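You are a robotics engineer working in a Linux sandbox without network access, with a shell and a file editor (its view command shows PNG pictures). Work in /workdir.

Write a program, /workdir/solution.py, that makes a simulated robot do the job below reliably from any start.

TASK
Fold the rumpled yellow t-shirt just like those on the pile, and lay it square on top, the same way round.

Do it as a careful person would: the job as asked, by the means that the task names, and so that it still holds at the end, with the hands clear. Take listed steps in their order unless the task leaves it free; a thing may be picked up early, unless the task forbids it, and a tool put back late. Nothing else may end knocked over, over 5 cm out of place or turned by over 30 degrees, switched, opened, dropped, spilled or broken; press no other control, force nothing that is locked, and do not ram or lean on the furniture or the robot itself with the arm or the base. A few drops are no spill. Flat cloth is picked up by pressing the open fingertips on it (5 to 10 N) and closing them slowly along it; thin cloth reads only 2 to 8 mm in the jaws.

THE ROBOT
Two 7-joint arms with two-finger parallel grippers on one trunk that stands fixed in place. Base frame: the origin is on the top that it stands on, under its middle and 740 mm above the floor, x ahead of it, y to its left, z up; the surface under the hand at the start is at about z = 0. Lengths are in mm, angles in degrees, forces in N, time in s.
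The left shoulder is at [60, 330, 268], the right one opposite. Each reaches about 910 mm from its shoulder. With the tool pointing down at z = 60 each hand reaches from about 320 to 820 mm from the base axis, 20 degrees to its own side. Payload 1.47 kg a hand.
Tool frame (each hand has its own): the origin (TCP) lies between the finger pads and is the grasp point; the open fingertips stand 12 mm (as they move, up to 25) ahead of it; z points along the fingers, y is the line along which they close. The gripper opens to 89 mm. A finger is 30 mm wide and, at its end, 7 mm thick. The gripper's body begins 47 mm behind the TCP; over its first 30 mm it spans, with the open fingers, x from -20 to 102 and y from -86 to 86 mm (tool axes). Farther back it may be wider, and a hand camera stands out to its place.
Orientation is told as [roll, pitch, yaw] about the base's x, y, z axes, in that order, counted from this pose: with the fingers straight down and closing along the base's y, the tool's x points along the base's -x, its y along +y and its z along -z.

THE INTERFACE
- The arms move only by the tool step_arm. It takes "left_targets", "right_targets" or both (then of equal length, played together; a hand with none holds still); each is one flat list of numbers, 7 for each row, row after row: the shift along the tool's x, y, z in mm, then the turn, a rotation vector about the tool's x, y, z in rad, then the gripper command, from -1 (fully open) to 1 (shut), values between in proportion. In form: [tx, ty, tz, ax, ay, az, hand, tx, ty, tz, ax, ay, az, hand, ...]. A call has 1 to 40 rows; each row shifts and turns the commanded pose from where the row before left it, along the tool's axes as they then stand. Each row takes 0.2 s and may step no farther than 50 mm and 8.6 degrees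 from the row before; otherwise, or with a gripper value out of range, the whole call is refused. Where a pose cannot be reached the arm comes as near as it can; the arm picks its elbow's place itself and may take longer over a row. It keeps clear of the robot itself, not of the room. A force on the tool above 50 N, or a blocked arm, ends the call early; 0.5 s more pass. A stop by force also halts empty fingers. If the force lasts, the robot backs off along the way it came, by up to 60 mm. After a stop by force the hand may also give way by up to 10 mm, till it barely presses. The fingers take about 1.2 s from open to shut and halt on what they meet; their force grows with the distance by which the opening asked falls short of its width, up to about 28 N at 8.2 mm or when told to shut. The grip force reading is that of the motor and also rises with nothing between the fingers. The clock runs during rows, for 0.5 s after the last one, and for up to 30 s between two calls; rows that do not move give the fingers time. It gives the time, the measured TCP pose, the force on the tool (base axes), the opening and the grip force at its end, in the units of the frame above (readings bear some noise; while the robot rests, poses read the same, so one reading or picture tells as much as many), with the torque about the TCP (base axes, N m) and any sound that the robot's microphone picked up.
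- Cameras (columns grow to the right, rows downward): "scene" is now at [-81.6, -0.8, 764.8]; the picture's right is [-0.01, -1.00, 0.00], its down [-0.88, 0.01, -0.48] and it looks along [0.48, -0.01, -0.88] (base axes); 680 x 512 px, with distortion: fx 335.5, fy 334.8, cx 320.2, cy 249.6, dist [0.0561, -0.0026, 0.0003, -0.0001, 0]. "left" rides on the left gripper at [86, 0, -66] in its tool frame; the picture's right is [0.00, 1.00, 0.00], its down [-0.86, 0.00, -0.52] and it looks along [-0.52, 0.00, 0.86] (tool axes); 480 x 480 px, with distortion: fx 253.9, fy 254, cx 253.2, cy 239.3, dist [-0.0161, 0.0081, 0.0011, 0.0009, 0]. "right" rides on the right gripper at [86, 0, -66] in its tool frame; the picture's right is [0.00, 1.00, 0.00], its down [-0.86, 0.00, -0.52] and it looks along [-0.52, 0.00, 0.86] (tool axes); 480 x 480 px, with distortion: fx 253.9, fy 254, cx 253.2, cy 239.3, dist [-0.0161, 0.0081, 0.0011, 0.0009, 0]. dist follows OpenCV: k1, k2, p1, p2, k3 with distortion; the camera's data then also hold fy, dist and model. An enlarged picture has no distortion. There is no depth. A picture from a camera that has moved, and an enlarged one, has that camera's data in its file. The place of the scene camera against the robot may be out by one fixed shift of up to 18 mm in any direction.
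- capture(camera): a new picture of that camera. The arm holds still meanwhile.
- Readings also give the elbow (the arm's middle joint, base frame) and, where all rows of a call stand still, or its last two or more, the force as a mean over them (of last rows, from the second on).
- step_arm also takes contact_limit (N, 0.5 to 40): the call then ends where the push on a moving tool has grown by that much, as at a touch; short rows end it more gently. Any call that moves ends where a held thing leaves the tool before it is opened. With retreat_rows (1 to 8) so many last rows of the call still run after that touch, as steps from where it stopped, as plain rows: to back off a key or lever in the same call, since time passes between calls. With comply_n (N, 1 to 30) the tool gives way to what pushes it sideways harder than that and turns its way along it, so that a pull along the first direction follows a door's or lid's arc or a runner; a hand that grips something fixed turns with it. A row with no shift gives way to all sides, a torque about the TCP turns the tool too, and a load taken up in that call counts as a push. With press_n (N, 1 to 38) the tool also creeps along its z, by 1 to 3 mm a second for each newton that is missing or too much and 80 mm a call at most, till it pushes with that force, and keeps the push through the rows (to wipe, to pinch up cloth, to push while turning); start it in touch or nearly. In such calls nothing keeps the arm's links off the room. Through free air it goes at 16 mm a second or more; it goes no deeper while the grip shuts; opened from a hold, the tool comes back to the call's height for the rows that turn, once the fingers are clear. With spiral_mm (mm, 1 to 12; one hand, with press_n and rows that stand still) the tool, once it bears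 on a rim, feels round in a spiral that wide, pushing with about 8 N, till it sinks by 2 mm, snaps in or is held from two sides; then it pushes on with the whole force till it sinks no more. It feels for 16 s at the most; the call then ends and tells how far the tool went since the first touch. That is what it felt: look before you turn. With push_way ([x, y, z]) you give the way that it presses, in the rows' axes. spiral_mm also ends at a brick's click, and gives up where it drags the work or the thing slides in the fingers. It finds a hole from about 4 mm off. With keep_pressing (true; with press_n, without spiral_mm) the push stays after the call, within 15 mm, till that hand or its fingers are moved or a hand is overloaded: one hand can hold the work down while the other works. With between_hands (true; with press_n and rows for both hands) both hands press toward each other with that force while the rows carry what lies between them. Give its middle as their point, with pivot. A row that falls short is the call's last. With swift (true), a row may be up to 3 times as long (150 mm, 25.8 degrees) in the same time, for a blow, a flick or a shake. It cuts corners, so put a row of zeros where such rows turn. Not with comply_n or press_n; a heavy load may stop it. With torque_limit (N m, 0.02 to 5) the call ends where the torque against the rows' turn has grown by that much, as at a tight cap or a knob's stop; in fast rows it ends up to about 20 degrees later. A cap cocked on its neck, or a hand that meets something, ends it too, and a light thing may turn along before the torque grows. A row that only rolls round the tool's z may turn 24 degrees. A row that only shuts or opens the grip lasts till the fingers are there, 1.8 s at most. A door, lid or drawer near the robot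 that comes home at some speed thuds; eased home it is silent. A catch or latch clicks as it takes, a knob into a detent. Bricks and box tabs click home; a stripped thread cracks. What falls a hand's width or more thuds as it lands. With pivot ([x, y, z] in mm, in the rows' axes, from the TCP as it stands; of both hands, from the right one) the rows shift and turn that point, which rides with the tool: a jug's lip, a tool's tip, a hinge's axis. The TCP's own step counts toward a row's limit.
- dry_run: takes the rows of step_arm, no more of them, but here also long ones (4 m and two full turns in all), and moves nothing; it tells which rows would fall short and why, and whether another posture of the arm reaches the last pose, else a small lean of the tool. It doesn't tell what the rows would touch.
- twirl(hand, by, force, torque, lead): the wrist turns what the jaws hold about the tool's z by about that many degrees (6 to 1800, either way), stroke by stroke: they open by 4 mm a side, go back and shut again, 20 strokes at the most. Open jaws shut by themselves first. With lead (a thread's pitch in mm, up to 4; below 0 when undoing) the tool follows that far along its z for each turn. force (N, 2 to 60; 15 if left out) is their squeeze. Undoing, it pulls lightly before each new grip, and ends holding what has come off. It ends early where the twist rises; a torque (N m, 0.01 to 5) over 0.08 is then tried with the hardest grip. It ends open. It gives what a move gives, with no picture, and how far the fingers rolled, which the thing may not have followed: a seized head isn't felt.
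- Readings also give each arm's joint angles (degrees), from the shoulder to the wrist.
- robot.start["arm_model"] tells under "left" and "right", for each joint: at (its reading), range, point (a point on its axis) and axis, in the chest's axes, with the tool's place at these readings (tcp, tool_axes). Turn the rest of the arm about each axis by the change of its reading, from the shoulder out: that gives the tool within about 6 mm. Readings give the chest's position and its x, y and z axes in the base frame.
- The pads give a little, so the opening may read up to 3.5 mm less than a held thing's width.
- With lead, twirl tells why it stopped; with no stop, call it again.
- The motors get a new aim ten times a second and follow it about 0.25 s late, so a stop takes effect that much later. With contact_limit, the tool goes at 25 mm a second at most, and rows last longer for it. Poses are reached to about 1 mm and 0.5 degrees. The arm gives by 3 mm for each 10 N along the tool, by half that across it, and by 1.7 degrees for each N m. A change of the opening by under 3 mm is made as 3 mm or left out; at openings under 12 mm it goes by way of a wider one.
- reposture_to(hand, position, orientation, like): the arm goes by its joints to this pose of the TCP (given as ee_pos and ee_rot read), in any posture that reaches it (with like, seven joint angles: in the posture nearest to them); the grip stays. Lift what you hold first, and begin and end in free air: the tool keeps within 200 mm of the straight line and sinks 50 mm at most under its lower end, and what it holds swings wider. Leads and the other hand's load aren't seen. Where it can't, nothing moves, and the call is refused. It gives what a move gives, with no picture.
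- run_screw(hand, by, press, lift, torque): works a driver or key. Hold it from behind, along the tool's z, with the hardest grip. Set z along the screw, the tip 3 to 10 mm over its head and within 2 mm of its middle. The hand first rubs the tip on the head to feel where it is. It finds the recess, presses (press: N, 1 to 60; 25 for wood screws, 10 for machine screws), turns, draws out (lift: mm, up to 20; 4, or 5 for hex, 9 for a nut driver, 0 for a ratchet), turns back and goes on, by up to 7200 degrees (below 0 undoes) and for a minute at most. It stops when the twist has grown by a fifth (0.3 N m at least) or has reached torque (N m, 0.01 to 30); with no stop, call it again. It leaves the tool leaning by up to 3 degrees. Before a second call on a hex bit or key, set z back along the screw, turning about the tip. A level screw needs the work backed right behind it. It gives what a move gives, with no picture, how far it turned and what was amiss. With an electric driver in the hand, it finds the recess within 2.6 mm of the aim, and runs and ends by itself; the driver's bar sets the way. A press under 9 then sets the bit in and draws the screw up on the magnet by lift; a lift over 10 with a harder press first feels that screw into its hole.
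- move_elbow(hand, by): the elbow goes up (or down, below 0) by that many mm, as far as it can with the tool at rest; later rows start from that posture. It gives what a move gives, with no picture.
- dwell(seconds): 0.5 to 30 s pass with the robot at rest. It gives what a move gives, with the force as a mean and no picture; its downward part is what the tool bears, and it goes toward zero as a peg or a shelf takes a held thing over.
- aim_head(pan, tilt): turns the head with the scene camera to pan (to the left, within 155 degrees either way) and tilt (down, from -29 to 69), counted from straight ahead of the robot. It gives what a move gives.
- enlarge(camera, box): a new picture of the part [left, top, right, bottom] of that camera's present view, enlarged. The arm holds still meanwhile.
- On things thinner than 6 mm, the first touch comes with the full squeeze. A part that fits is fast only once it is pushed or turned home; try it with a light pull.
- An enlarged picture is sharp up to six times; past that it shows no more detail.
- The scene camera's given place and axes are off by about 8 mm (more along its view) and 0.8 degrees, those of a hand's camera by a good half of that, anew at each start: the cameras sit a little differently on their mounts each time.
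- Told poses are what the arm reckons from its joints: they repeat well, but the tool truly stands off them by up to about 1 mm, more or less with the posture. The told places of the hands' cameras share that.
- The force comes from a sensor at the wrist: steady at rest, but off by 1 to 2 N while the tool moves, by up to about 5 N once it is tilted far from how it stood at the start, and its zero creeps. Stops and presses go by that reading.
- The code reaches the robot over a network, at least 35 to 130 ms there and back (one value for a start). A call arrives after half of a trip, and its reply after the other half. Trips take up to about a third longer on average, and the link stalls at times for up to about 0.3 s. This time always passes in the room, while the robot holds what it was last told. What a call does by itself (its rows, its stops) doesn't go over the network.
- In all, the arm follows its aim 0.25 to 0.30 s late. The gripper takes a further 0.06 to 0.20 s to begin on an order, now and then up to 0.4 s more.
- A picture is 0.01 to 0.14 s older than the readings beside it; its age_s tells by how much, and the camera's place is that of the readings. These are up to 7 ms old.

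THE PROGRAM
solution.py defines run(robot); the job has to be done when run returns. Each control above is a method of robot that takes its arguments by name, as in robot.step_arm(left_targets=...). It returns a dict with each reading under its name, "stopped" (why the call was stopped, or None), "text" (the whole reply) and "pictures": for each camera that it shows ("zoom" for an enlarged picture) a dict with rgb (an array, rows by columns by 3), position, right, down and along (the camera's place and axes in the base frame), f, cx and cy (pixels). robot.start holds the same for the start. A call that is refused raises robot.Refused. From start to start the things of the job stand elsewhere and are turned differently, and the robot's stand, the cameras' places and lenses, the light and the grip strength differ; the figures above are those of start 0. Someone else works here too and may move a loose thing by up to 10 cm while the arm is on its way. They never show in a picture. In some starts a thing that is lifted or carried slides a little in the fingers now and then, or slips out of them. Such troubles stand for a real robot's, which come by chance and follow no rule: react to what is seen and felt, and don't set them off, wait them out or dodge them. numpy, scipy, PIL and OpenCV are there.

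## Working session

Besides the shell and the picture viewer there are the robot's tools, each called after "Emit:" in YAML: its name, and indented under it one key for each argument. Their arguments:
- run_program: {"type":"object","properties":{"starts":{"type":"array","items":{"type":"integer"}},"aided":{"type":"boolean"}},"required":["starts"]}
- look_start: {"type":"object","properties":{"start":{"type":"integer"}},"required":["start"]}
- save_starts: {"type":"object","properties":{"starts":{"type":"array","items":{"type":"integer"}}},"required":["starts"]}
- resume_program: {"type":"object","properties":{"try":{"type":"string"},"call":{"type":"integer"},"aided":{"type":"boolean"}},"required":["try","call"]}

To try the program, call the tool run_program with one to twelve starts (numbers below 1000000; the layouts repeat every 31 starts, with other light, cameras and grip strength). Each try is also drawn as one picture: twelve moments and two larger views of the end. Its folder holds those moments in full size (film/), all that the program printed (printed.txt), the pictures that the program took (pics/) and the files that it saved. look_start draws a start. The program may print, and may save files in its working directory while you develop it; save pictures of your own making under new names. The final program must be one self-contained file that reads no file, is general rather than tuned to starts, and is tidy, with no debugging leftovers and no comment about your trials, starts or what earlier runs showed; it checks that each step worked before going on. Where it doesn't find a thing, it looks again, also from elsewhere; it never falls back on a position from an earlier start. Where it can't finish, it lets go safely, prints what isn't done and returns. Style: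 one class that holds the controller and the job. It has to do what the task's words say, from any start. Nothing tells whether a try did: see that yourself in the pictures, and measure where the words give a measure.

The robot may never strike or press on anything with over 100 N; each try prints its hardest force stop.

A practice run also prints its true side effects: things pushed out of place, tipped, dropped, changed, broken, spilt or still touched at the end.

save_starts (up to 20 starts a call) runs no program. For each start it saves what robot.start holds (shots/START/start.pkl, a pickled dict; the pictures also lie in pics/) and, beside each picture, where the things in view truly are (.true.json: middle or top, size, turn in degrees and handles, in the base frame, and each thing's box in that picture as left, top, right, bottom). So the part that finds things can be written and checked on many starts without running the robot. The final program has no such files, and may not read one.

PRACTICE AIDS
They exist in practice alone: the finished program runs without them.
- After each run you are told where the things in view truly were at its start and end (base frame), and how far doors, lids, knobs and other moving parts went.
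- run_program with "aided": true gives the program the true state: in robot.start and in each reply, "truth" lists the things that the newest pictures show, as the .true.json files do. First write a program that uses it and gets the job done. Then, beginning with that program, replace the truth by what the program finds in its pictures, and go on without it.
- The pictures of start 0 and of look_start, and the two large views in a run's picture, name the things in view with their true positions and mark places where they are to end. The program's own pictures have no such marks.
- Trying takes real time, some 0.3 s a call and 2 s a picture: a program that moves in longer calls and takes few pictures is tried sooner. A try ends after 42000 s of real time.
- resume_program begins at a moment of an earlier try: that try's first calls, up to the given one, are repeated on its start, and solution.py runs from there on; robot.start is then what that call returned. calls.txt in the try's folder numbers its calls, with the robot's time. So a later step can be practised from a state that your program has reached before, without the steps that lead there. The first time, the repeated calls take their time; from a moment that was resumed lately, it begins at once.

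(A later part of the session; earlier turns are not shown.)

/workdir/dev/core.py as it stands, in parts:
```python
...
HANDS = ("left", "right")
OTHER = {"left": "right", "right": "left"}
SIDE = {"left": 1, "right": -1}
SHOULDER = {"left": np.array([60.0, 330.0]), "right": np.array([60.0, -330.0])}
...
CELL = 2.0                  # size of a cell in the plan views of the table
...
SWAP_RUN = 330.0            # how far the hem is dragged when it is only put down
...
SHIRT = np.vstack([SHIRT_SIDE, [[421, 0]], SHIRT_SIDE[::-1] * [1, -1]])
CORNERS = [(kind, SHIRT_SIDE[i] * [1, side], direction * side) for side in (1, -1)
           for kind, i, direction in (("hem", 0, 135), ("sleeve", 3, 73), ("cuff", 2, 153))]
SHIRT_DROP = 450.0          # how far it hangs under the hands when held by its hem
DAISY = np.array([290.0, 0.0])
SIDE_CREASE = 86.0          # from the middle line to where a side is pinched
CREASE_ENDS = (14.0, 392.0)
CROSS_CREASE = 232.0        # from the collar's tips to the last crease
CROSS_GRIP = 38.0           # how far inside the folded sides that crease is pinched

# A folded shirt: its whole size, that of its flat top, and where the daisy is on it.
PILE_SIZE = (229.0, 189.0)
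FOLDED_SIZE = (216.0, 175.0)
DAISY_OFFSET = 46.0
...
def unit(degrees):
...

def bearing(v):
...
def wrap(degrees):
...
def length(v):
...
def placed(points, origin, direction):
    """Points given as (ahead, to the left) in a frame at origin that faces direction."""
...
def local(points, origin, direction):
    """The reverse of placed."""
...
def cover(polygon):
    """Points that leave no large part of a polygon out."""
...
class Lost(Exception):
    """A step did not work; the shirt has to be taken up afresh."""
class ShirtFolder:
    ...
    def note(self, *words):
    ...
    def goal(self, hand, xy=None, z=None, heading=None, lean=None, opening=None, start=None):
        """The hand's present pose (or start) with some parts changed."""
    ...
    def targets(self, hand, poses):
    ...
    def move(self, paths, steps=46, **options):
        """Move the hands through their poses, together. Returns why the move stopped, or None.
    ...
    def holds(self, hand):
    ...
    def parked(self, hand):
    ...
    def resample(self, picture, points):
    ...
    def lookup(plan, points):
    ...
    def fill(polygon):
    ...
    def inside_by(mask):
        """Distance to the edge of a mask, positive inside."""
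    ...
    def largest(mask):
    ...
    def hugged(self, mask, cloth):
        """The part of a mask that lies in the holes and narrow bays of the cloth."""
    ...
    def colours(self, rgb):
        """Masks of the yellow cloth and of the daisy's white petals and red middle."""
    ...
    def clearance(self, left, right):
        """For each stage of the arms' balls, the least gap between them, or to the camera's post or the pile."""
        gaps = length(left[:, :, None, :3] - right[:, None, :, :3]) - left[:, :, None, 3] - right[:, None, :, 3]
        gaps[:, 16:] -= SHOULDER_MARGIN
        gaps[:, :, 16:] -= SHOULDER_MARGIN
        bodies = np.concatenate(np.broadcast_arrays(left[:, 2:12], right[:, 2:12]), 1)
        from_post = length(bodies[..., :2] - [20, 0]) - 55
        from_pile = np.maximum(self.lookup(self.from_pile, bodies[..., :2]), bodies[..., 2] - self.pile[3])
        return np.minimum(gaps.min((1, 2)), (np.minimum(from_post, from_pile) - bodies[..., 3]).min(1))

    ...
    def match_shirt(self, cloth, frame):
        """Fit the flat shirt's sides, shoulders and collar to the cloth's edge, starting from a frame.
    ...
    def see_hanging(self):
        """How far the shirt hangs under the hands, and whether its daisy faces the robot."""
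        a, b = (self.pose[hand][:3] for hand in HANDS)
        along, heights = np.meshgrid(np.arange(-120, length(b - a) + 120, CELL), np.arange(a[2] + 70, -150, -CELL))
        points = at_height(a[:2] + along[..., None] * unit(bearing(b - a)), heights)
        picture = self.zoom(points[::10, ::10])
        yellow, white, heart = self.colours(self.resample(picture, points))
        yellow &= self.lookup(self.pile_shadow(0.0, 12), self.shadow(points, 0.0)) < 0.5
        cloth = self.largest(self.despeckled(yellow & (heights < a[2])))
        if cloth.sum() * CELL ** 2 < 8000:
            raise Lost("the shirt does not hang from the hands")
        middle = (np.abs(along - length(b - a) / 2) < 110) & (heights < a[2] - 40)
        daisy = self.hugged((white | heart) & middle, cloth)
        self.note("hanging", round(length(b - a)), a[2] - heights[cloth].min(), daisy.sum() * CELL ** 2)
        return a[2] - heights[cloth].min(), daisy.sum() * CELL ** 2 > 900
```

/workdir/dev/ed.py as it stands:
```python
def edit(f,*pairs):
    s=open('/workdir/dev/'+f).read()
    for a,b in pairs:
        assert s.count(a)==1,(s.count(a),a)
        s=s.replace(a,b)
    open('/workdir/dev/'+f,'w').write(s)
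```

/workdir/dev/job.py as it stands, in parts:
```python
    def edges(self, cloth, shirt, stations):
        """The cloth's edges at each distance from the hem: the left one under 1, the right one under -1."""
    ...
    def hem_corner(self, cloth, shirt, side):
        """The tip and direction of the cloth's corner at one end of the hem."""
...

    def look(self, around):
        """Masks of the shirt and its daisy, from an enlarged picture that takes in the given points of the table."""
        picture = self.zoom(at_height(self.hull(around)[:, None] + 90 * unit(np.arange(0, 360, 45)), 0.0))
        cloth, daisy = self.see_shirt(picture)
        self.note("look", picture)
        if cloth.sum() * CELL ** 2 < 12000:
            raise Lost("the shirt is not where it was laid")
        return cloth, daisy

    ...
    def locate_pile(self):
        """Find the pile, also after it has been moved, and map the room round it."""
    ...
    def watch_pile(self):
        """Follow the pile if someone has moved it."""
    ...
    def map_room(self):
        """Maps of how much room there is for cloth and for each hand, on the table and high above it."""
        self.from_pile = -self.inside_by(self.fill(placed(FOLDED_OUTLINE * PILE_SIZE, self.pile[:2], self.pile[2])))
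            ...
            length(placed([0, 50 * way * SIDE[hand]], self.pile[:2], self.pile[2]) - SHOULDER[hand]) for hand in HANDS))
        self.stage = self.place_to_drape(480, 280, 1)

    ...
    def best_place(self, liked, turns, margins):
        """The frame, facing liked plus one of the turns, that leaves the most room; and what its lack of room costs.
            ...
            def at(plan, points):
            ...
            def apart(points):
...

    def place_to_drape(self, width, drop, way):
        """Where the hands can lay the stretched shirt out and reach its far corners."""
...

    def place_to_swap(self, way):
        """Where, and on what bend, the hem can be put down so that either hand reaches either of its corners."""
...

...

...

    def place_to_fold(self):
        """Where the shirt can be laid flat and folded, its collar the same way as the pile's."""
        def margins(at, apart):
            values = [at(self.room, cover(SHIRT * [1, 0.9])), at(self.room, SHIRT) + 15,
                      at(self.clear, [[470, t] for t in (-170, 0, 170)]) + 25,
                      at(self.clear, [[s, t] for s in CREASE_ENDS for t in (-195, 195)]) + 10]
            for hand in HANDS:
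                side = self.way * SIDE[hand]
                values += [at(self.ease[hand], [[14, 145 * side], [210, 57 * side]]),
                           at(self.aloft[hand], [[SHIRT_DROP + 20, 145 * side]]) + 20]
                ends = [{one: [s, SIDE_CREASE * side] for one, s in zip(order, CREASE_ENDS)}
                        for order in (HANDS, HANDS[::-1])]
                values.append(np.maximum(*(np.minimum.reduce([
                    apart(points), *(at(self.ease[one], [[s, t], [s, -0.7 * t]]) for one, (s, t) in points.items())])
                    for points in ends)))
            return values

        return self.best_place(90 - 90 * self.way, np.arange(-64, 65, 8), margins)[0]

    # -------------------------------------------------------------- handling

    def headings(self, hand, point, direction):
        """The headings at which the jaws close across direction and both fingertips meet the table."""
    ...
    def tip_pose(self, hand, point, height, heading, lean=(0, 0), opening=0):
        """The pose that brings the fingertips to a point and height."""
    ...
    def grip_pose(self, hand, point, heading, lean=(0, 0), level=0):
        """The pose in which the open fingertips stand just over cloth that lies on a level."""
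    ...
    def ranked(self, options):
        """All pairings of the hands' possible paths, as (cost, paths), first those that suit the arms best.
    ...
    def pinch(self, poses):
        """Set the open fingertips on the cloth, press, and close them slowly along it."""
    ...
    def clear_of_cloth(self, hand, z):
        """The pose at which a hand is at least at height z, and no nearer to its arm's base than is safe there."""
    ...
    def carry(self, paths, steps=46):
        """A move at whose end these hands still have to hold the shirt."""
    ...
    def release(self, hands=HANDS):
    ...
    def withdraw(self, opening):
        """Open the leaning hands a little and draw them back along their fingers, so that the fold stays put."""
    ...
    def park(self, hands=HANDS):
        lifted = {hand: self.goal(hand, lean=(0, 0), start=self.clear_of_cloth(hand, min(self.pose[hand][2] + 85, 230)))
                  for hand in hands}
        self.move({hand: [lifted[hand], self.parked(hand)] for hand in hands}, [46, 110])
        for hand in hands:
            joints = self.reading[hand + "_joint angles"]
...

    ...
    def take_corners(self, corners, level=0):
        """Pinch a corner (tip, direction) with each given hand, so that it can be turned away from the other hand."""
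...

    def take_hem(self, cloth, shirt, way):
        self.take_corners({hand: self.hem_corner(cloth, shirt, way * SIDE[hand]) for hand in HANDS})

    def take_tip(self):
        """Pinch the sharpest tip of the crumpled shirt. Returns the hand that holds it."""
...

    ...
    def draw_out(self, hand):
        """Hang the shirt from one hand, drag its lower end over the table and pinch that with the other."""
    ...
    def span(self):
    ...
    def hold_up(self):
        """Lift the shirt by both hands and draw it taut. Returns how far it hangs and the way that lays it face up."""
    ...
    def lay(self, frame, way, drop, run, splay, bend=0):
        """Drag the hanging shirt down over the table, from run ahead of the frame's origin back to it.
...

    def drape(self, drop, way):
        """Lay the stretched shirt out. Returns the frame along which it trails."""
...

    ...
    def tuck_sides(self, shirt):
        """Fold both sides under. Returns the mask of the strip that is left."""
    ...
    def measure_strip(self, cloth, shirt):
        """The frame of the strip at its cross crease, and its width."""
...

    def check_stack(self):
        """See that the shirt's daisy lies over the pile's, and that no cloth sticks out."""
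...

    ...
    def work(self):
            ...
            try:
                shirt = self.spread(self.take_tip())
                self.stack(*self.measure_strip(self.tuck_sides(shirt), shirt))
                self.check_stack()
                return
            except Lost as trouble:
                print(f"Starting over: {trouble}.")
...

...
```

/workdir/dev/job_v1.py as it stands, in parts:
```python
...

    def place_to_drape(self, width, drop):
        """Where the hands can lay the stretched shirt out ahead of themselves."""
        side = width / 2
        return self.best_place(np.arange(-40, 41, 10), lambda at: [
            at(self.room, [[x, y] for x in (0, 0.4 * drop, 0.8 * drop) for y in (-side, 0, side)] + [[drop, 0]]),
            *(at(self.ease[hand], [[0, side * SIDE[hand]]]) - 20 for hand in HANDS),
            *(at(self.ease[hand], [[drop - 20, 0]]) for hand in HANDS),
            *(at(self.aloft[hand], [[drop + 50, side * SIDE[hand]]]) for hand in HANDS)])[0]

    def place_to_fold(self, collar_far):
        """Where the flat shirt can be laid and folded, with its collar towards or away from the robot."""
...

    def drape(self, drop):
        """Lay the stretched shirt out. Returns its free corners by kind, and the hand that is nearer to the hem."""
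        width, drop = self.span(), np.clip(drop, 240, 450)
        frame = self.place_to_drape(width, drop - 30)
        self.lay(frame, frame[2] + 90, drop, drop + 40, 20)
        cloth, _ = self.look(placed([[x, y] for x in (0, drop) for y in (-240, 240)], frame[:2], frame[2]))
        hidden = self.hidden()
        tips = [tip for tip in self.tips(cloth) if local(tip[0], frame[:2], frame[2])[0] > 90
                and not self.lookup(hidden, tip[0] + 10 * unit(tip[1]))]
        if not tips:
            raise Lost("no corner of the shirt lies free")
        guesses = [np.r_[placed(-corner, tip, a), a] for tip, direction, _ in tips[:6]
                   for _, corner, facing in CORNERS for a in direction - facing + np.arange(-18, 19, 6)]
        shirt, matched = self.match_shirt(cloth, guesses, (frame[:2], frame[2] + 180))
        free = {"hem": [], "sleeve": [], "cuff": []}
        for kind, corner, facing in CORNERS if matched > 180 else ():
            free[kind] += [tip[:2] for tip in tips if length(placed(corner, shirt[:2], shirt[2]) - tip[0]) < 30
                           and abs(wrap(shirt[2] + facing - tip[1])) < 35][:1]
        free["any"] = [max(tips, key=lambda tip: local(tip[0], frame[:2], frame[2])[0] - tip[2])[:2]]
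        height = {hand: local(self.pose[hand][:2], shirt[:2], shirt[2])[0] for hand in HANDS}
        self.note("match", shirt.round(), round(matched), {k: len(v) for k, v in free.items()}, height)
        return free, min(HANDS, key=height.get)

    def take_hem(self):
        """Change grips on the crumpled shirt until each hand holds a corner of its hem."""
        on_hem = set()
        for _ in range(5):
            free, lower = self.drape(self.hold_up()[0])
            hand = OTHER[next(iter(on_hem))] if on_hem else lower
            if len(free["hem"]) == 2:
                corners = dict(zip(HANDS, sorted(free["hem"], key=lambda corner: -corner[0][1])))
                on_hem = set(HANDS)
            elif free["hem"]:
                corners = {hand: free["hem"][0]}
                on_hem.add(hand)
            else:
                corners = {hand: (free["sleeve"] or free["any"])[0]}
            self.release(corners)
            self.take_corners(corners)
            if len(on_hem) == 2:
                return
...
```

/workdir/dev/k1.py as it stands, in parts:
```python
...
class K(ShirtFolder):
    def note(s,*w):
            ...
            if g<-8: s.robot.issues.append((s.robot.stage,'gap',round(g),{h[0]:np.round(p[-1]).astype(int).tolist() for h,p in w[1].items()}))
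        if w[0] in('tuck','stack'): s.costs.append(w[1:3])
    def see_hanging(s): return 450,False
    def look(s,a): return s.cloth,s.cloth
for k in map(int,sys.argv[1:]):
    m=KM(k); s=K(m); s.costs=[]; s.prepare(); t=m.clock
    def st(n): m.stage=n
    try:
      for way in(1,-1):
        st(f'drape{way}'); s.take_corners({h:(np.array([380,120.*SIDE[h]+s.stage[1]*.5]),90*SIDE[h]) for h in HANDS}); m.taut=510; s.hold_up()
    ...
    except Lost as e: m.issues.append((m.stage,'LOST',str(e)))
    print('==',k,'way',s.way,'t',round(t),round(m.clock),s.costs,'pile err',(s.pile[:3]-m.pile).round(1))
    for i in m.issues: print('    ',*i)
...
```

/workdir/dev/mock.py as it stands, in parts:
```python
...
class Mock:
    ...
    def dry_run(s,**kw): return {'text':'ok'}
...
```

View /tmp/a.png

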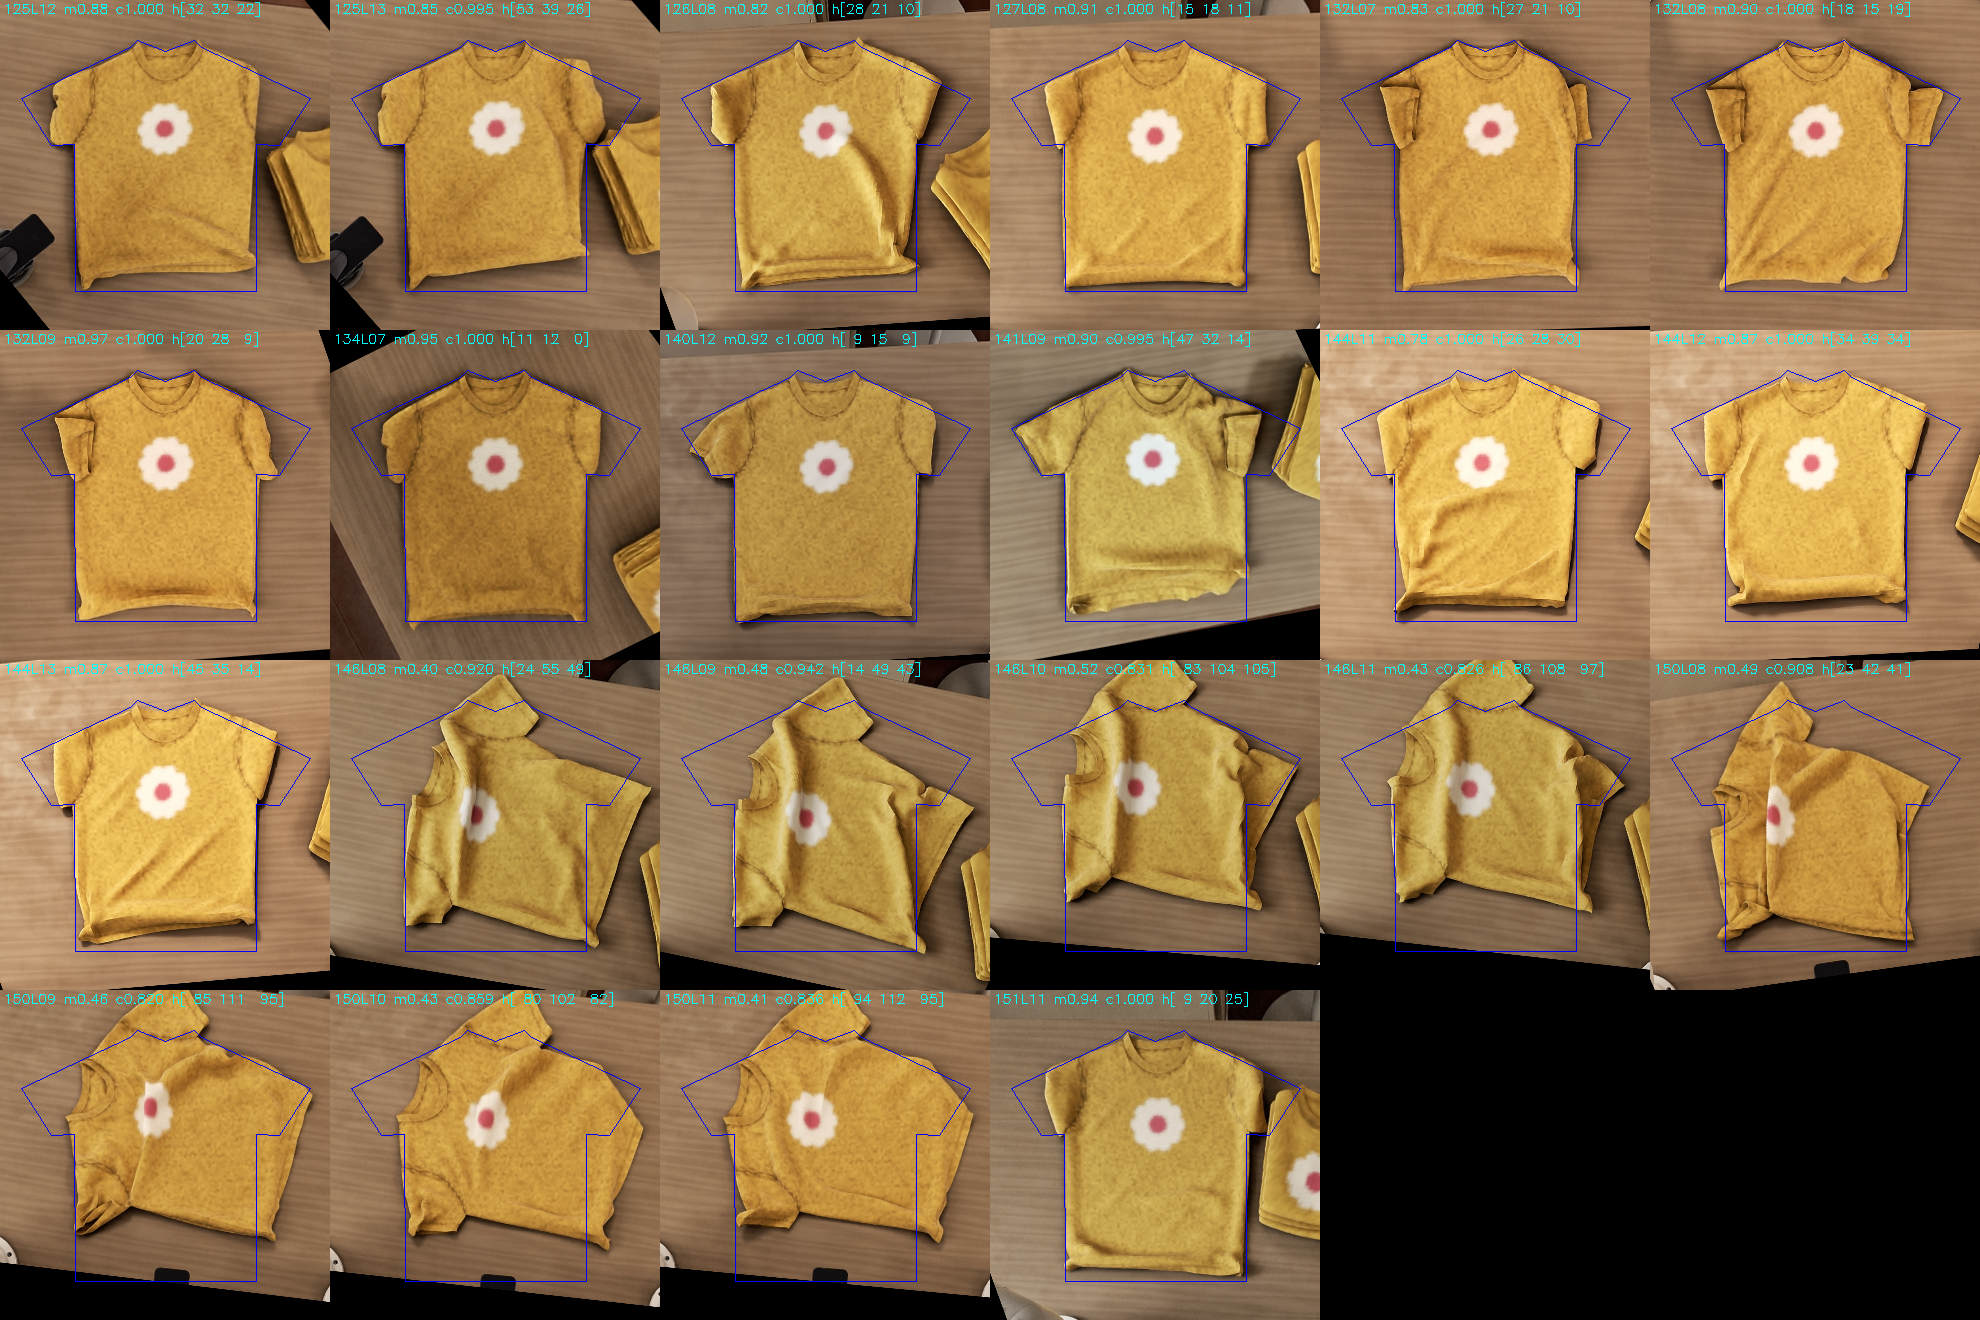

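```bash
cd /workdir/dev; cat > /tmp/e.py <<'E'
from ed import edit
def between(f,a,b,new):
    s=open(f).read(); i=s.index(a); j=s.index(b,i); open(f,'w').write(s[:i]+new+s[j:])
between('core.py','CORNERS = [','# A folded shirt','''SHIRT_DROP = 450.0          # how far it hangs under the hands when held by its hem
COLLAR = 440.0              # from the hem to the collar's tips
SLEEVE = 332.0              # from the hem to where a sleeve is pinched
SIDE_CREASE = 88.0          # from the middle line to a folded side
CREASE_ENDS = (30.0, 390.0)
CURL = 31.0                 # how much of a side flap's reach goes into its fold and the fingers
HEM_GOAL = 378.0            # where the fingertips leave the hem
BUNDLE_GRIP = (405.0, 62.0)  # where the folded shirt is pinched to be turned over

''')
edit('core.py',("""        return np.minimum(gaps.min((1, 2)), (np.minimum(from_post, from_pile) - bodies[..., 3]).min(1))""",
"""        from_things = np.minimum.reduce([from_post, from_pile, bodies[..., 2] + 12])
        return np.minimum(gaps.min((1, 2)), (from_things - bodies[..., 3]).min(1))"""),
("or to the camera's post or the pile.","or to the post, pile or table."),
("""        yellow, white, heart = self.colours(self.resample(picture, points))
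        yellow &=""","""        yellow, _, _ = self.colours(self.resample(picture, points))
        yellow &="""),
("""        middle = (np.abs(along - length(b - a) / 2) < 110) & (heights < a[2] - 40)
        daisy = self.hugged((white | heart) & middle, cloth)
""","""        middle = (np.abs(along - length(b - a) / 2) < 110) & (heights < a[2] - 140)
        daisy = self.largest(self.hugged(~yellow & middle, cloth))
"""),("daisy.sum() * CELL ** 2 > 900","daisy.sum() * CELL ** 2 > 2000"))
edit('job.py',('''    def look(self, around):''','''    def outermost(self, cloth, shirt, side, station):
        """Where one side of the shirt can be pinched farthest out, at about that distance from the hem."""
        points = local(self.grid[self.inside_by(cloth) > 18], shirt[:2], shirt[2])
        score = side * points[:, 1] - 0.02 * (points[:, 0] - station) ** 2
        return points[score > score.max() - 2].mean(0)

    def free_tips(self, cloth):
        """The tips of the cloth that are in plain sight and away from the hands."""
        hidden = self.hidden()
        return [tip for tip in self.tips(cloth) if not self.lookup(hidden, tip[0] + 10 * unit(tip[1]))
                and all(length(tip[0] - self.pose[hand][:2]) > 70 for hand in HANDS if self.holds(hand))]

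    def find_hem(self, cloth):
        """Seek a straight edge of the hem's length between square corners, one of which may be in a hand.

        Returns the corner (tip, direction) that each hand has to take for both to hold the hem, or None.
        """
        depth, hidden = self.inside_by(cloth), self.hidden()
        square = [tip[:2] for tip in self.free_tips(cloth) if tip[2] < 120]
        pairs = [(a[0], b[0], 308, dict(zip(HANDS, sorted((a, b), key=lambda tip: -tip[0][1]))))
                 for a, b in itertools.combinations(square, 2)]
        pairs += [(tip[0], self.pose[hand][:2], 284, {OTHER[hand]: tip})
                  for tip in square for hand in HANDS if self.holds(hand)]
        best, least = None, 1.0
        for a, b, expected, corners in pairs:
            between = np.linspace(a, b, 21)[2:-2]
            astray = np.abs(self.lookup(depth, between)) * (self.lookup(hidden, between) < 0.5)
            skew = max(abs(abs(wrap(direction - bearing(a + b - 2 * tip))) - 133) for tip, direction in corners.values())
            flaws = np.array([abs(length(b - a) - expected) / 28, astray.max() / 16, skew / 19])
            flaw = 0.8 * flaws.max() + 0.2 * flaws.mean()
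            if flaw < 1.4:
                self.note("hem?", a, b.round(), flaws.round(2))
            if flaw < least:
                best, least = corners, flaw
        return best

    def look(self, around):'''))
between('job.py','    def place_to_fold(self):','    # -------------------------------------------------------------- handling','''    def place_to_fold(self):
        """Where the shirt can be laid face down and folded, so that turning it over brings it the pile's way round."""
        def margins(at, apart):
            values = [at(self.room, cover(SHIRT * [1, 0.9])), at(self.room, SHIRT) + 25,
                      at(self.clear, [[470, t] for t in (-170, 0, 170)]) + 25]
            for hand in HANDS:
                side = -self.way * SIDE[hand]
                values += [at(self.ease[hand], [[14, 145 * side], [40, 58 * side]]),
                           at(self.ease[hand], [np.multiply(BUNDLE_GRIP, [1, side])]) - 20,
                           at(self.aloft[hand], [[SHIRT_DROP + 20, 145 * side]]) + 20]
                arcs = np.array([[[30, 142], [30, 60]], [[SLEEVE, 195], [SLEEVE, 10]]]) * [1, side]
                values.append(np.maximum(*(np.minimum.reduce(
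                    [at(self.ease[one], arc) for one, arc in zip(order, arcs)]
                    + [apart(dict(zip(order, arcs[:, end]))) for end in (0, 1)]) for order in (HANDS, HANDS[::-1]))))
            return values

        return self.best_place(90 + 90 * self.way, np.arange(-48, 49, 8), margins)[0]

''')
edit('job.py',('''        lifted = {hand: self.goal(hand, lean=(0, 0), start=self.clear_of_cloth(hand, min(self.pose[hand][2] + 85, 230)))
                  for hand in hands}
        self.move({hand: [lifted[hand], self.parked(hand)] for hand in hands}, [46, 110])
''','''        self.move({hand: [self.clear_of_cloth(hand, min(self.pose[hand][2] + 100, 250)), self.parked(hand)]
                   for hand in hands}, [50, 110])
'''))
between('job.py','    def drape(self, drop, way):','    def check_stack(self):','''    def drape(self, drop):
        """Lay the stretched shirt out and take its hem if that shows, else the tip that trails farthest."""
        drop = np.clip(drop, 240, 450)
        frame = self.place_to_drape(self.span(), drop - 30)
        self.lay(frame, 1, drop, drop + 40, 20)
        cloth, _ = self.look(placed([[x, y] for x in (0, 340) for y in (-240, 240)], frame[:2], frame[2]))
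        corners = self.find_hem(cloth)
        if corners is None:
            tips = self.free_tips(cloth)
            if not tips:
                raise Lost("no corner of the shirt lies free")
            tip = max(tips, key=lambda tip: local(tip[0], frame[:2], frame[2])[0] - 0.7 * tip[2])
            corners = {min(HANDS, key=lambda hand: length(tip[0] - self.pose[hand][:2])): tip[:2]}
        self.release(list(corners))
        self.take_corners(corners)

    def lay_by_hem(self, frame, way, run, bend=0):
        """Lay the shirt out by its hem and let go. Returns its mask and that of its daisy."""
        self.lay(np.r_[placed([14, 0], frame[:2], frame[2]), frame[2]], way, SHIRT_DROP, run, 40, bend)
        self.release()
        self.park()
        self.watch_pile()
        return self.look(placed(SHIRT, frame[:2], frame[2]))

    def swap_hands(self, way):
        """Put the hem down crosswise and take each of its corners with the other hand."""
        frame, bend = self.place_to_swap(way)
        cloth, _ = self.lay_by_hem(frame, way, SWAP_RUN, bend)
        self.take_corners({hand: self.hem_corner(cloth, frame, -way * SIDE[hand]) for hand in HANDS})

    def lay_face_down(self):
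        """Lay the shirt out to be folded. Returns its mask and frame, or None after taking it up by its sleeves."""
        frame = self.place_to_fold()
        cloth, daisy = self.lay_by_hem(frame, -self.way, SHIRT_DROP + 15)
        shirt, matched = self.match_shirt(cloth, frame)
        trunk = [[s, t] for s in range(45, 400, 12) for t in range(-110, 111, 10)]
        covered = self.lookup(cloth, placed(trunk, shirt[:2], shirt[2])).mean()
        self.note("flat", shirt.round(), round(matched, 2), round(covered, 3), daisy.sum() * CELL ** 2)
        if matched > 0.7 and covered > 0.99 and daisy.sum() * CELL ** 2 < 1500:
            return cloth, shirt
        sides = {hand: -self.way * SIDE[hand] for hand in HANDS}
        self.take_corners({hand: (placed(self.outermost(cloth, shirt, side, SLEEVE) + [0, 20 * side], shirt[:2], shirt[2]),
                                  shirt[2] + 90 * side) for hand, side in sides.items()})
        return None

    def spread(self):
        """Change grips until the hands hold the hem, and lay the shirt flat on its face. Returns its mask and frame."""
        self.draw_out(self.take_tip())
        drapes = 0
        for _ in range(9):
            drop, way = self.hold_up()
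            if not (255 < self.span() < 332 and drop > 380):
                drapes += 1
                if drapes > 3:
                    break
                self.drape(drop)
            elif way != self.way:
                self.swap_hands(way)
            else:
                flat, drapes = self.lay_face_down(), 0
                if flat:
                    return flat
        raise Lost("the shirt does not come to lie flat")

    # --------------------------------------------------------------- folding

    def fold_side(self, cloth, shirt, side, creases):
        """Carry a hem corner and a sleeve over a crease, given by its two ends. Returns the shirt's new mask."""
        outward = unit(shirt[2] + 90 * side)
        flaps = []
        for station, direction, stretch in ((20, 135, -3), (SLEEVE, 90, 3)):
            s, t = self.outermost(cloth, shirt, side, station)
            run = 2 * side * (t - np.interp(s, CREASE_ENDS, creases)) - CURL
            if run < 25:
                raise Lost("a side of the shirt does not lie spread out")
            height = 0.42 * run + 10
            arc = [(placed([s + stretch, t - side * share * run], shirt[:2], shirt[2]), z, turn) for share, z, turn in
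                   ((0.1, 0.6 * height + 8, 0.1), (0.5, height, 0.5), (0.85, 0.6 * height + 8, 0.9), (1, 17, 1))]
            flaps.append((placed([s, t], shirt[:2], shirt[2]), shirt[2] + side * direction, arc))
            self.note("flap", side, round(s), round(t), round(run))
        choices = []
        for order in (HANDS, HANDS[::-1]):
            options = {hand: [(50 - lean, [self.grip_pose(hand, point, heading)] + [
                self.tip_pose(hand, place, z, heading, turn * lean * outward) for place, z, turn in arc])
                for heading in self.headings(hand, point, direction) for lean in (50, 35, 20, 0)]
                for hand, (point, direction, arc) in zip(order, flaps)}
            choices += self.ranked(options)[:1]
        cost, paths = min(choices, key=lambda choice: choice[0])
        self.note("side", side, round(cost), {hand: path[-1].round().tolist() for hand, path in paths.items()})
        self.pinch({hand: path[0] for hand, path in paths.items()})
        self.carry({hand: path[1:] for hand, path in paths.items()}, 26)
        self.withdraw(40)
        return self.look(placed(SHIRT, shirt[:2], shirt[2]))[0]

    def folded_edge(self, cloth, shirt, side):
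        """Where a folded side runs at the two ends of its crease."""
        stations = np.arange(70.0, 391, 20)
        edge = self.edges(cloth, shirt, stations)[side]
        line = np.polyfit(stations, edge, 1)
        self.note("edge", side, edge.astype(int).tolist(), np.polyval(line, CREASE_ENDS).round())
        if np.abs(edge - np.polyval(line, stations)).max() > 20 or np.abs(side * edge - SIDE_CREASE).max() > 42:
            raise Lost("a side did not stay folded")
        return np.polyval(line, CREASE_ENDS)

    def fold_sides(self, cloth, shirt):
        """Fold both sides in. Returns the mask and the frame of the strip that is left."""
        cloth = self.fold_side(cloth, shirt, 1, [SIDE_CREASE] * 2)
        shift = np.clip(self.folded_edge(cloth, shirt, 1) - SIDE_CREASE, -20, 20) * [1, 0.5]
        cloth = self.fold_side(cloth, shirt, -1, shift - SIDE_CREASE)
        left, right = (self.folded_edge(cloth, shirt, side) for side in (1, -1))
        hem, collar = placed(np.c_[CREASE_ENDS, (left + right) / 2], shirt[:2], shirt[2])
        direction = shirt[2] + wrap(bearing(collar - hem) - shirt[2])
        last = np.percentile(local(self.grid[cloth], hem, direction)[:, 0], 99.95)
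        self.note("strip", direction.round(1), round(last + CREASE_ENDS[0]), (left - right).round())
        if np.abs(left - right - 180).max() > 45:
            raise Lost("the folded sides did not leave an even strip")
        return cloth, np.r_[placed([last - COLLAR, 0], hem, direction), direction]

    def unwound(self, hand, point, heading):
        """The heading, given up in part where it would wind the wrist far."""
        twist = heading - bearing(point - SHOULDER[hand])
        return heading - np.clip(twist - np.clip(twist, -138, 138), -18, 18)

    def side_by_side(self, frame, way, grip, lean, level, route):
        """The paths on which the hands pinch the strip, grip to either side of a frame's origin, and carry it.

        route(lean) lists the stages, each as (frame, how far along it, height, lean along it), for a last lean.
        """
        options = {hand: [] for hand in HANDS}
        for hand in HANDS:
            side = way * SIDE[hand]
            point = placed([0, side * grip], frame[:2], frame[2])
            for heading, spread, last in itertools.product(self.headings(hand, point, frame[2] + 90), (10, 22),
                                                           (45, 30, 15, 0)):
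                path = [self.grip_pose(hand, point, self.unwound(hand, point, heading),
                                       placed([lean, -side * spread], 0, frame[2]), level)]
                for stage, x, z, tilt in route(last):
                    place = placed([x, side * (grip + 1)], stage[:2], stage[2])
                    path.append(self.tip_pose(hand, place, z, self.unwound(hand, place, heading + stage[2] - frame[2]),
                                              placed([tilt, -side * spread], 0, stage[2])))
                options[hand].append((spread - last + 35, path))
        choices = self.ranked(options)
        cost, paths = next((choice for choice in choices[:12] if self.reaches(choice[1])), choices[0])
        self.note("pair", round(cost), {hand: path[-1].round().tolist() for hand, path in paths.items()})
        return paths

    def reaches(self, paths):
        """Whether a dry run finds the paths free."""
        rows = {hand: np.array([self.goal(hand, z=path[0][2] + 75, start=path[0]), *path]) for hand, path in paths.items()}
        text = self.robot.dry_run(**{hand + "_targets": self.targets(hand, poses) for hand, poses in rows.items()})["text"]
        self.note("dry", text[:200])
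        return "short by" not in text

    def fold_hem(self, cloth, strip):
        """Carry the hem over to the shoulders. Returns the frame of the bundle at its collar's tips."""
        points = local(self.grid[cloth], strip[:2], strip[2])
        hem = max(np.percentile(points[np.abs(points[:, 1] - t) < 15, 0], 0.5) for t in (-58, 58))
        frame = np.r_[placed([hem + 26, 0], strip[:2], strip[2]), strip[2]]
        run = HEM_GOAL - hem - 26
        self.note("hem", round(hem))
        paths = self.side_by_side(frame, -self.way, 58, 0, 3, lambda lean: [
            (frame, share * run, z, -turn * lean) for share, z, turn in
            ((0.08, 55, 0), (0.35, 0.38 * run, 0.2), (0.65, 0.38 * run, 0.6), (0.87, 75, 0.9), (1, 26, 1))])
        self.pinch({hand: path[0] for hand, path in paths.items()})
        self.carry({hand: path[1:] for hand, path in paths.items()}, 32)
        self.withdraw(44)
        cloth, _ = self.look(placed([[s, t] for s in (170, COLLAR) for t in (-70, 70)], strip[:2], strip[2]))
        points = local(self.grid[cloth], strip[:2], strip[2])
        (first, right), (last, left) = np.percentile(points, [0.3, 99.7], axis=0)
        self.note("bundle", round(first), round(last), round(right), round(left))
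        if abs(last - first - 225) > 45 or left - right > 235:
            raise Lost("the folded shirt is not of the pile's size")
        return strip

    def stack(self, strip):
        """Lift the folded shirt by its shoulders and lay it on the pile, its fold first and its face up."""
        self.locate_pile()
        start = np.r_[placed([BUNDLE_GRIP[0], 0], strip[:2], strip[2]), strip[2] + 180]
        pile = np.r_[self.pile[:2], start[2] + wrap(self.pile[2] - start[2])]
        top = self.pile[3]

        def route(lean):
            touch, end = 0.3 * lean - 112, 50
            lifted, above = (np.r_[placed([x, 0], frame[:2], frame[2]), frame[2]] for frame, x in ((start, 150), (pile, touch)))
            return ([(start, 0, 55, 10), (start, 95, 165, 0), (lifted, 0, top + 235, 0)]
                    + [(lifted + share * (above - lifted), 0, top + 235, -0.45 * share * lean) for share in (0.5, 1)]
                    + [(pile, touch, top + 178, -0.45 * lean), (pile, 0.44 * touch + 0.56 * end, top + 112, -0.8 * lean),
                       (pile, end, top + 24, -lean)])

        paths = self.side_by_side(start, self.way, BUNDLE_GRIP[1], 10, 10, route)
        self.pinch({hand: path[0] for hand, path in paths.items()})
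        self.over_pile = True
        self.carry({hand: path[1:6] for hand, path in paths.items()}, [26, 36, 36, 36, 30])
        self.note("carried")
        self.carry({hand: path[6:] for hand, path in paths.items()}, [20, 24, 22])
        self.note("carried")
        self.withdraw(50)

''')
between('job.py','    def take_hem(','    def take_tip(','')
between('job.py','    def place_to_drape(','    def place_to_swap(','''    def place_to_drape(self, width, drop):
        """Where the hands can lay the stretched shirt out and reach its far corners."""
        side = {hand: SIDE[hand] * width / 2 for hand in HANDS}
        return self.best_place(0, np.arange(-40, 41, 10), lambda at, apart: [
            at(self.room, cover([[0, width / 2], [drop, width / 3], [drop, -width / 3], [0, -width / 2]])),
            *(at(self.ease[hand], [[0, side[hand]]]) - 10 for hand in HANDS),
            *(at(self.ease[hand], [[drop - 20, 0.6 * side[hand]]]) for hand in HANDS),
            *(at(self.aloft[hand], [[drop + 50, side[hand]]]) + 20 for hand in HANDS)])[0]

''')
edit('job.py',("self.place_to_drape(480, 280, 1)","self.place_to_drape(480, 280)"),
("""                shirt = self.spread(self.take_tip())
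                self.stack(*self.measure_strip(self.tuck_sides(shirt), shirt))
""","""                self.stack(self.fold_hem(*self.fold_sides(*self.spread())))
"""))
s=open('k1.py').read()
a=s.index("      for way in(1,-1):"); b=s.index("    except Lost")
s=s[:a]+'''      if FULL:
        st('drape'); s.take_corners({h:(np.array([380,120.*SIDE[h]+s.stage[1]*.5]),90*SIDE[h]) for h in HANDS}); m.taut=455; s.hold_up()
        f=s.place_to_drape(455,250); s.lay(f,1,280,320,20); s.release(['left'])
        st('hem'); s.take_corners({'left':(placed([215,-35],f[:2],f[2]),f[2]+5)}); m.taut=300; s.hold_up()
        st('swap'); f,b=s.place_to_swap(-s.way); s.cloth=s.fill(placed(SHIRT,f[:2],f[2])); s.swap_hands(-s.way); s.hold_up()
        st('lay'); f=s.place_to_fold(); s.lay_by_hem(f,-s.way,SHIRT_DROP+15)
      else: f=s.place_to_fold()
      sh=SHIRT.copy(); sh[:,1]=sh[:,1].clip(-200,260); sh[:,0]=sh[:,0].clip(15,500); s.cloth=s.fill(placed(sh,f[:2],f[2]))
      st('side1'); s.fold_side(s.cloth,f,1,[88,88]); st('side2'); s.fold_side(s.cloth,f,-1,[-88,-88])
      sh[:,1]=sh[:,1].clip(-88,88); c=s.fill(placed(sh,f[:2],f[2])); sh[:,0]=sh[:,0].clip(220,500); s.cloth=s.fill(placed(sh,f[:2],f[2]))
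      st('hemfold'); s.fold_hem(c,f)
      st('stack'); s.stack(f)
'''+s[b:]
s=s.replace("if w[0] in('tuck','stack'): s.costs.append(w[1:3])","if w[0] in('side','pair'): s.costs.append((w[-2],*[int(length(p[4:6])) for p in w[-1].values()]))").replace("for k in map(int,sys.argv[1:]):","FULL=sys.argv[1]=='f'\nfor k in map(int,sys.argv[2:]):").replace("s.costs,'pile err',(s.pile[:3]-m.pile).round(1))","f.round(),s.costs)")
open('k1.py','w').write(s)
E
PYTHONPATH=. python3 /tmp/e.py; (python3 k1.py q $(seq 0 15) > /tmp/k1a.txt 2>&1 &  python3 k1.py q $(seq 16 30) > /tmp/k1b.txt 2>&1; wait); cat /tmp/k1a.txt /tmp/k1b.txt | cut -c1-200
```

```text
== 0 way 1 t 12 72 [592. -24. 148.] [(76, 49, 49), (32, 49, 49), (77, 50, 18), (143, 21, 46)]
== 1 way 1 t 12 72 [580.  36. 188.] [(119, 50, 50), (34, 35, 50), (100, 37, 45), (211, 50, 31)]
     side1 gap -26 {'l': [370, 340, 330, 0, 0, 0, 50], 'r': [370, -340, 330, 0, 0, 0, 50]}
== 2 way 1 t 12 72 [568. -24. 148.] [(175, 49, 49), (28, 49, 49), (92, 50, 9), (365, 49, 46)]
== 3 way 1 t 12 72 [616.  84. 188.] [(38, 50, 35), (82, 35, 50), (85, 31, 50), (62, 45, 50)]
== 4 way 1 t 12 72 [580. -24. 148.] [(126, 49, 49), (28, 49, 49), (85, 50, 18), (132, 49, 45)]
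== 5 way 1 t 12 72 [628.  84. 188.] [(44, 50, 35), (46, 50, 50), (84, 31, 50), (63, 46, 49)]
== 6 way 1 t 12 68 [592.  48. 188.] [(42, 50, 50), (34, 35, 50), (96, 37, 45), (125, 46, 50)]
     side1 gap -30 {'l': [370, 340, 330, 0, 0, 0, 50], 'r': [370, -340, 330, 0, 0, 0, 50]}
== 7 way 1 t 12 72 [592. -24. 148.] [(76, 49, 49), (32, 49, 49), (77, 50, 18), (92, 50, 46)]
== 8 way -1 t 12 70 [172.   0.   0.] [(30, 50, 50), (29, 50, 50), (70, 46, 50), (100, 50, 18)]
     stack gap -33 {'l': [370, 340, 330, 0, 0, 0, 50], 'r': [370, -340, 330, 0, 0, 0, 50]}
== 9 way 1 t 12 75 [616.   0. 180.] [(38, 50, 35), (32, 50, 50), (95, 50, 50), (63, 46, 50)]
     side1 gap -12 {'l': [370, 340, 330, 0, 0, 0, 50], 'r': [370, -340, 330, 0, 0, 0, 50]}
== 10 way -1 t 12 68 [232.  12. -48.] [(59, 34, 49), (107, 49, 34), (49, 49, 46), (166, 49, 17)]
== 11 way -1 t 12 76 [172.   0.   0.] [(30, 50, 50), (29, 50, 50), (70, 46, 50), (73, 46, 50)]
== 12 way 1 t 12 76 [580. -84. 140.] [(110, 49, 49), (26, 49, 49), (64, 50, 31), (92, 50, 45)]
== 13 way 1 t 12 75 [616.   0. 180.] [(38, 50, 35), (32, 50, 50), (95, 50, 50), (63, 45, 50)]
     side1 gap -12 {'l': [370, 340, 330, 0, 0, 0, 50], 'r': [370, -340, 330, 0, 0, 0, 50]}
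== 14 way 1 t 12 71 [568. 120. 188.] [(52, 50, 50), (170, 35, 50), (115, 31, 37), (192, 46, 50)]
== 15 way -1 t 12 70 [160.   0.   0.] [(30, 50, 50), (29, 50, 50), (70, 50, 46), (96, 49, 17)]
     stack gap -18 {'l': [370, 340, 330, 0, 0, 0, 50], 'r': [370, -340, 330, 0, 0, 0, 50]}
== 16 way 1 t 12 78 [616.   0. 180.] [(38, 50, 35), (32, 50, 50), (95, 50, 50), (63, 46, 49)]
     side1 gap -12 {'l': [370, 340, 330, 0, 0, 0, 50], 'r': [370, -340, 330, 0, 0, 0, 50]}
     stack short l [386.0, -191.0, 264.0] 5 1 [45, 74, 5, -2, 30, 121, -13]
== 17 way -1 t 12 69 [196. -12.   0.] [(30, 50, 50), (28, 50, 50), (70, 46, 50), (99, 50, 18)]
== 18 way 1 t 12 69 [580.  24. 180.] [(47, 50, 35), (36, 35, 50), (100, 31, 37), (207, 46, 50)]
== 19 way 1 t 12 75 [568. 204. 196.] [(135, 50, 19), (368, 50, 50), (136, 32, 10), (166, 32, 50)]
     side2 gap -15 {'l': [370, 340, 330, 0, 0, 0, 50], 'r': [370, -340, 330, 0, 0, 0, 50]}
== 20 way 1 t 12 72 [616.  96. 188.] [(38, 50, 35), (101, 35, 50), (83, 31, 50), (64, 46, 49)]
== 21 way 1 t 12 73 [580. 228. 204.] [(114, 50, 34), (357, 19, 50), (82, 31, 49), (59, 46, 49)]
     side1 gap -22 {'l': [557, 204, 77, -21, 20, -46, 40], 'r': [253, 145, 86, 114, 14, -32, 40]}
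     side1 gap -29 {'l': [370, 340, 330, 0, 0, 0, 50], 'r': [370, -340, 330, 0, 0, 0, 50]}
     hemfold short r [232.0, -12.0, 78.0] 7 0 [174, 34, -92, 159, 172, 16, -11]
     hemfold short r [233.0, -11.0, 125.0] 32 2 [174, 32, -94, 152, 161, 5, -3]
== 22 way 1 t 12 72 [604.  96. 188.] [(49, 50, 35), (83, 35, 50), (83, 31, 50), (157, 46, 50)]
     side1 gap -8 {'l': [370, 340, 330, 0, 0, 0, 50], 'r': [370, -340, 330, 0, 0, 0, 50]}
     stack gap -11 {'l': [323, -249, 96, -72, -40, -23, 0], 'r': [366, -381, 95, -72, -50, 7, 0]}
== 23 way -1 t 12 69 [220. -84.  -8.] [(30, 50, 50), (167, 50, 50), (68, 50, 45), (74, 50, 46)]
== 24 way 1 t 12 75 [616.   0. 180.] [(38, 50, 35), (32, 50, 50), (95, 50, 50), (63, 46, 49)]
     side1 gap -12 {'l': [370, 340, 330, 0, 0, 0, 50], 'r': [370, -340, 330, 0, 0, 0, 50]}
== 25 way 1 t 12 72 [604. -24. 148.] [(53, 49, 49), (53, 49, 49), (74, 50, 31), (104, 50, 46)]
== 26 way 1 t 12 62 [580. -12. 180.] [(37, 50, 35), (29, 50, 50), (102, 37, 31), (217, 50, 46)]
     stack short l [240.0, -257.0, 312.0] 15 1 [76, 53, -44, 32, -125, -85, 156]
     stack LOST a hand did not get to its place
== 27 way 1 t 12 72 [616. 120. 164.] [(130, 50, 50), (151, 35, 50), (81, 50, 17), (265, 50, 46)]
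     side2 gap -31 {'l': [623, 266, 30, 29, 0, 0, 50], 'r': [350, 379, 30, 74, 0, 0, 50]}
== 28 way 1 t 12 72 [616.  96. 188.] [(48, 50, 35), (101, 35, 50), (83, 31, 50), (62, 46, 50)]
== 29 way 1 t 12 72 [616.  84. 164.] [(75, 50, 50), (92, 35, 50), (86, 50, 17), (130, 49, 45)]
     side2 gap -31 {'l': [623, 230, 30, 29, 0, 0, 50], 'r': [351, 345, 30, 74, 0, 0, 50]}
== 30 way 1 t 12 72 [616.  24. 180.] [(50, 50, 50), (34, 50, 50), (89, 50, 50), (64, 46, 50)]
```

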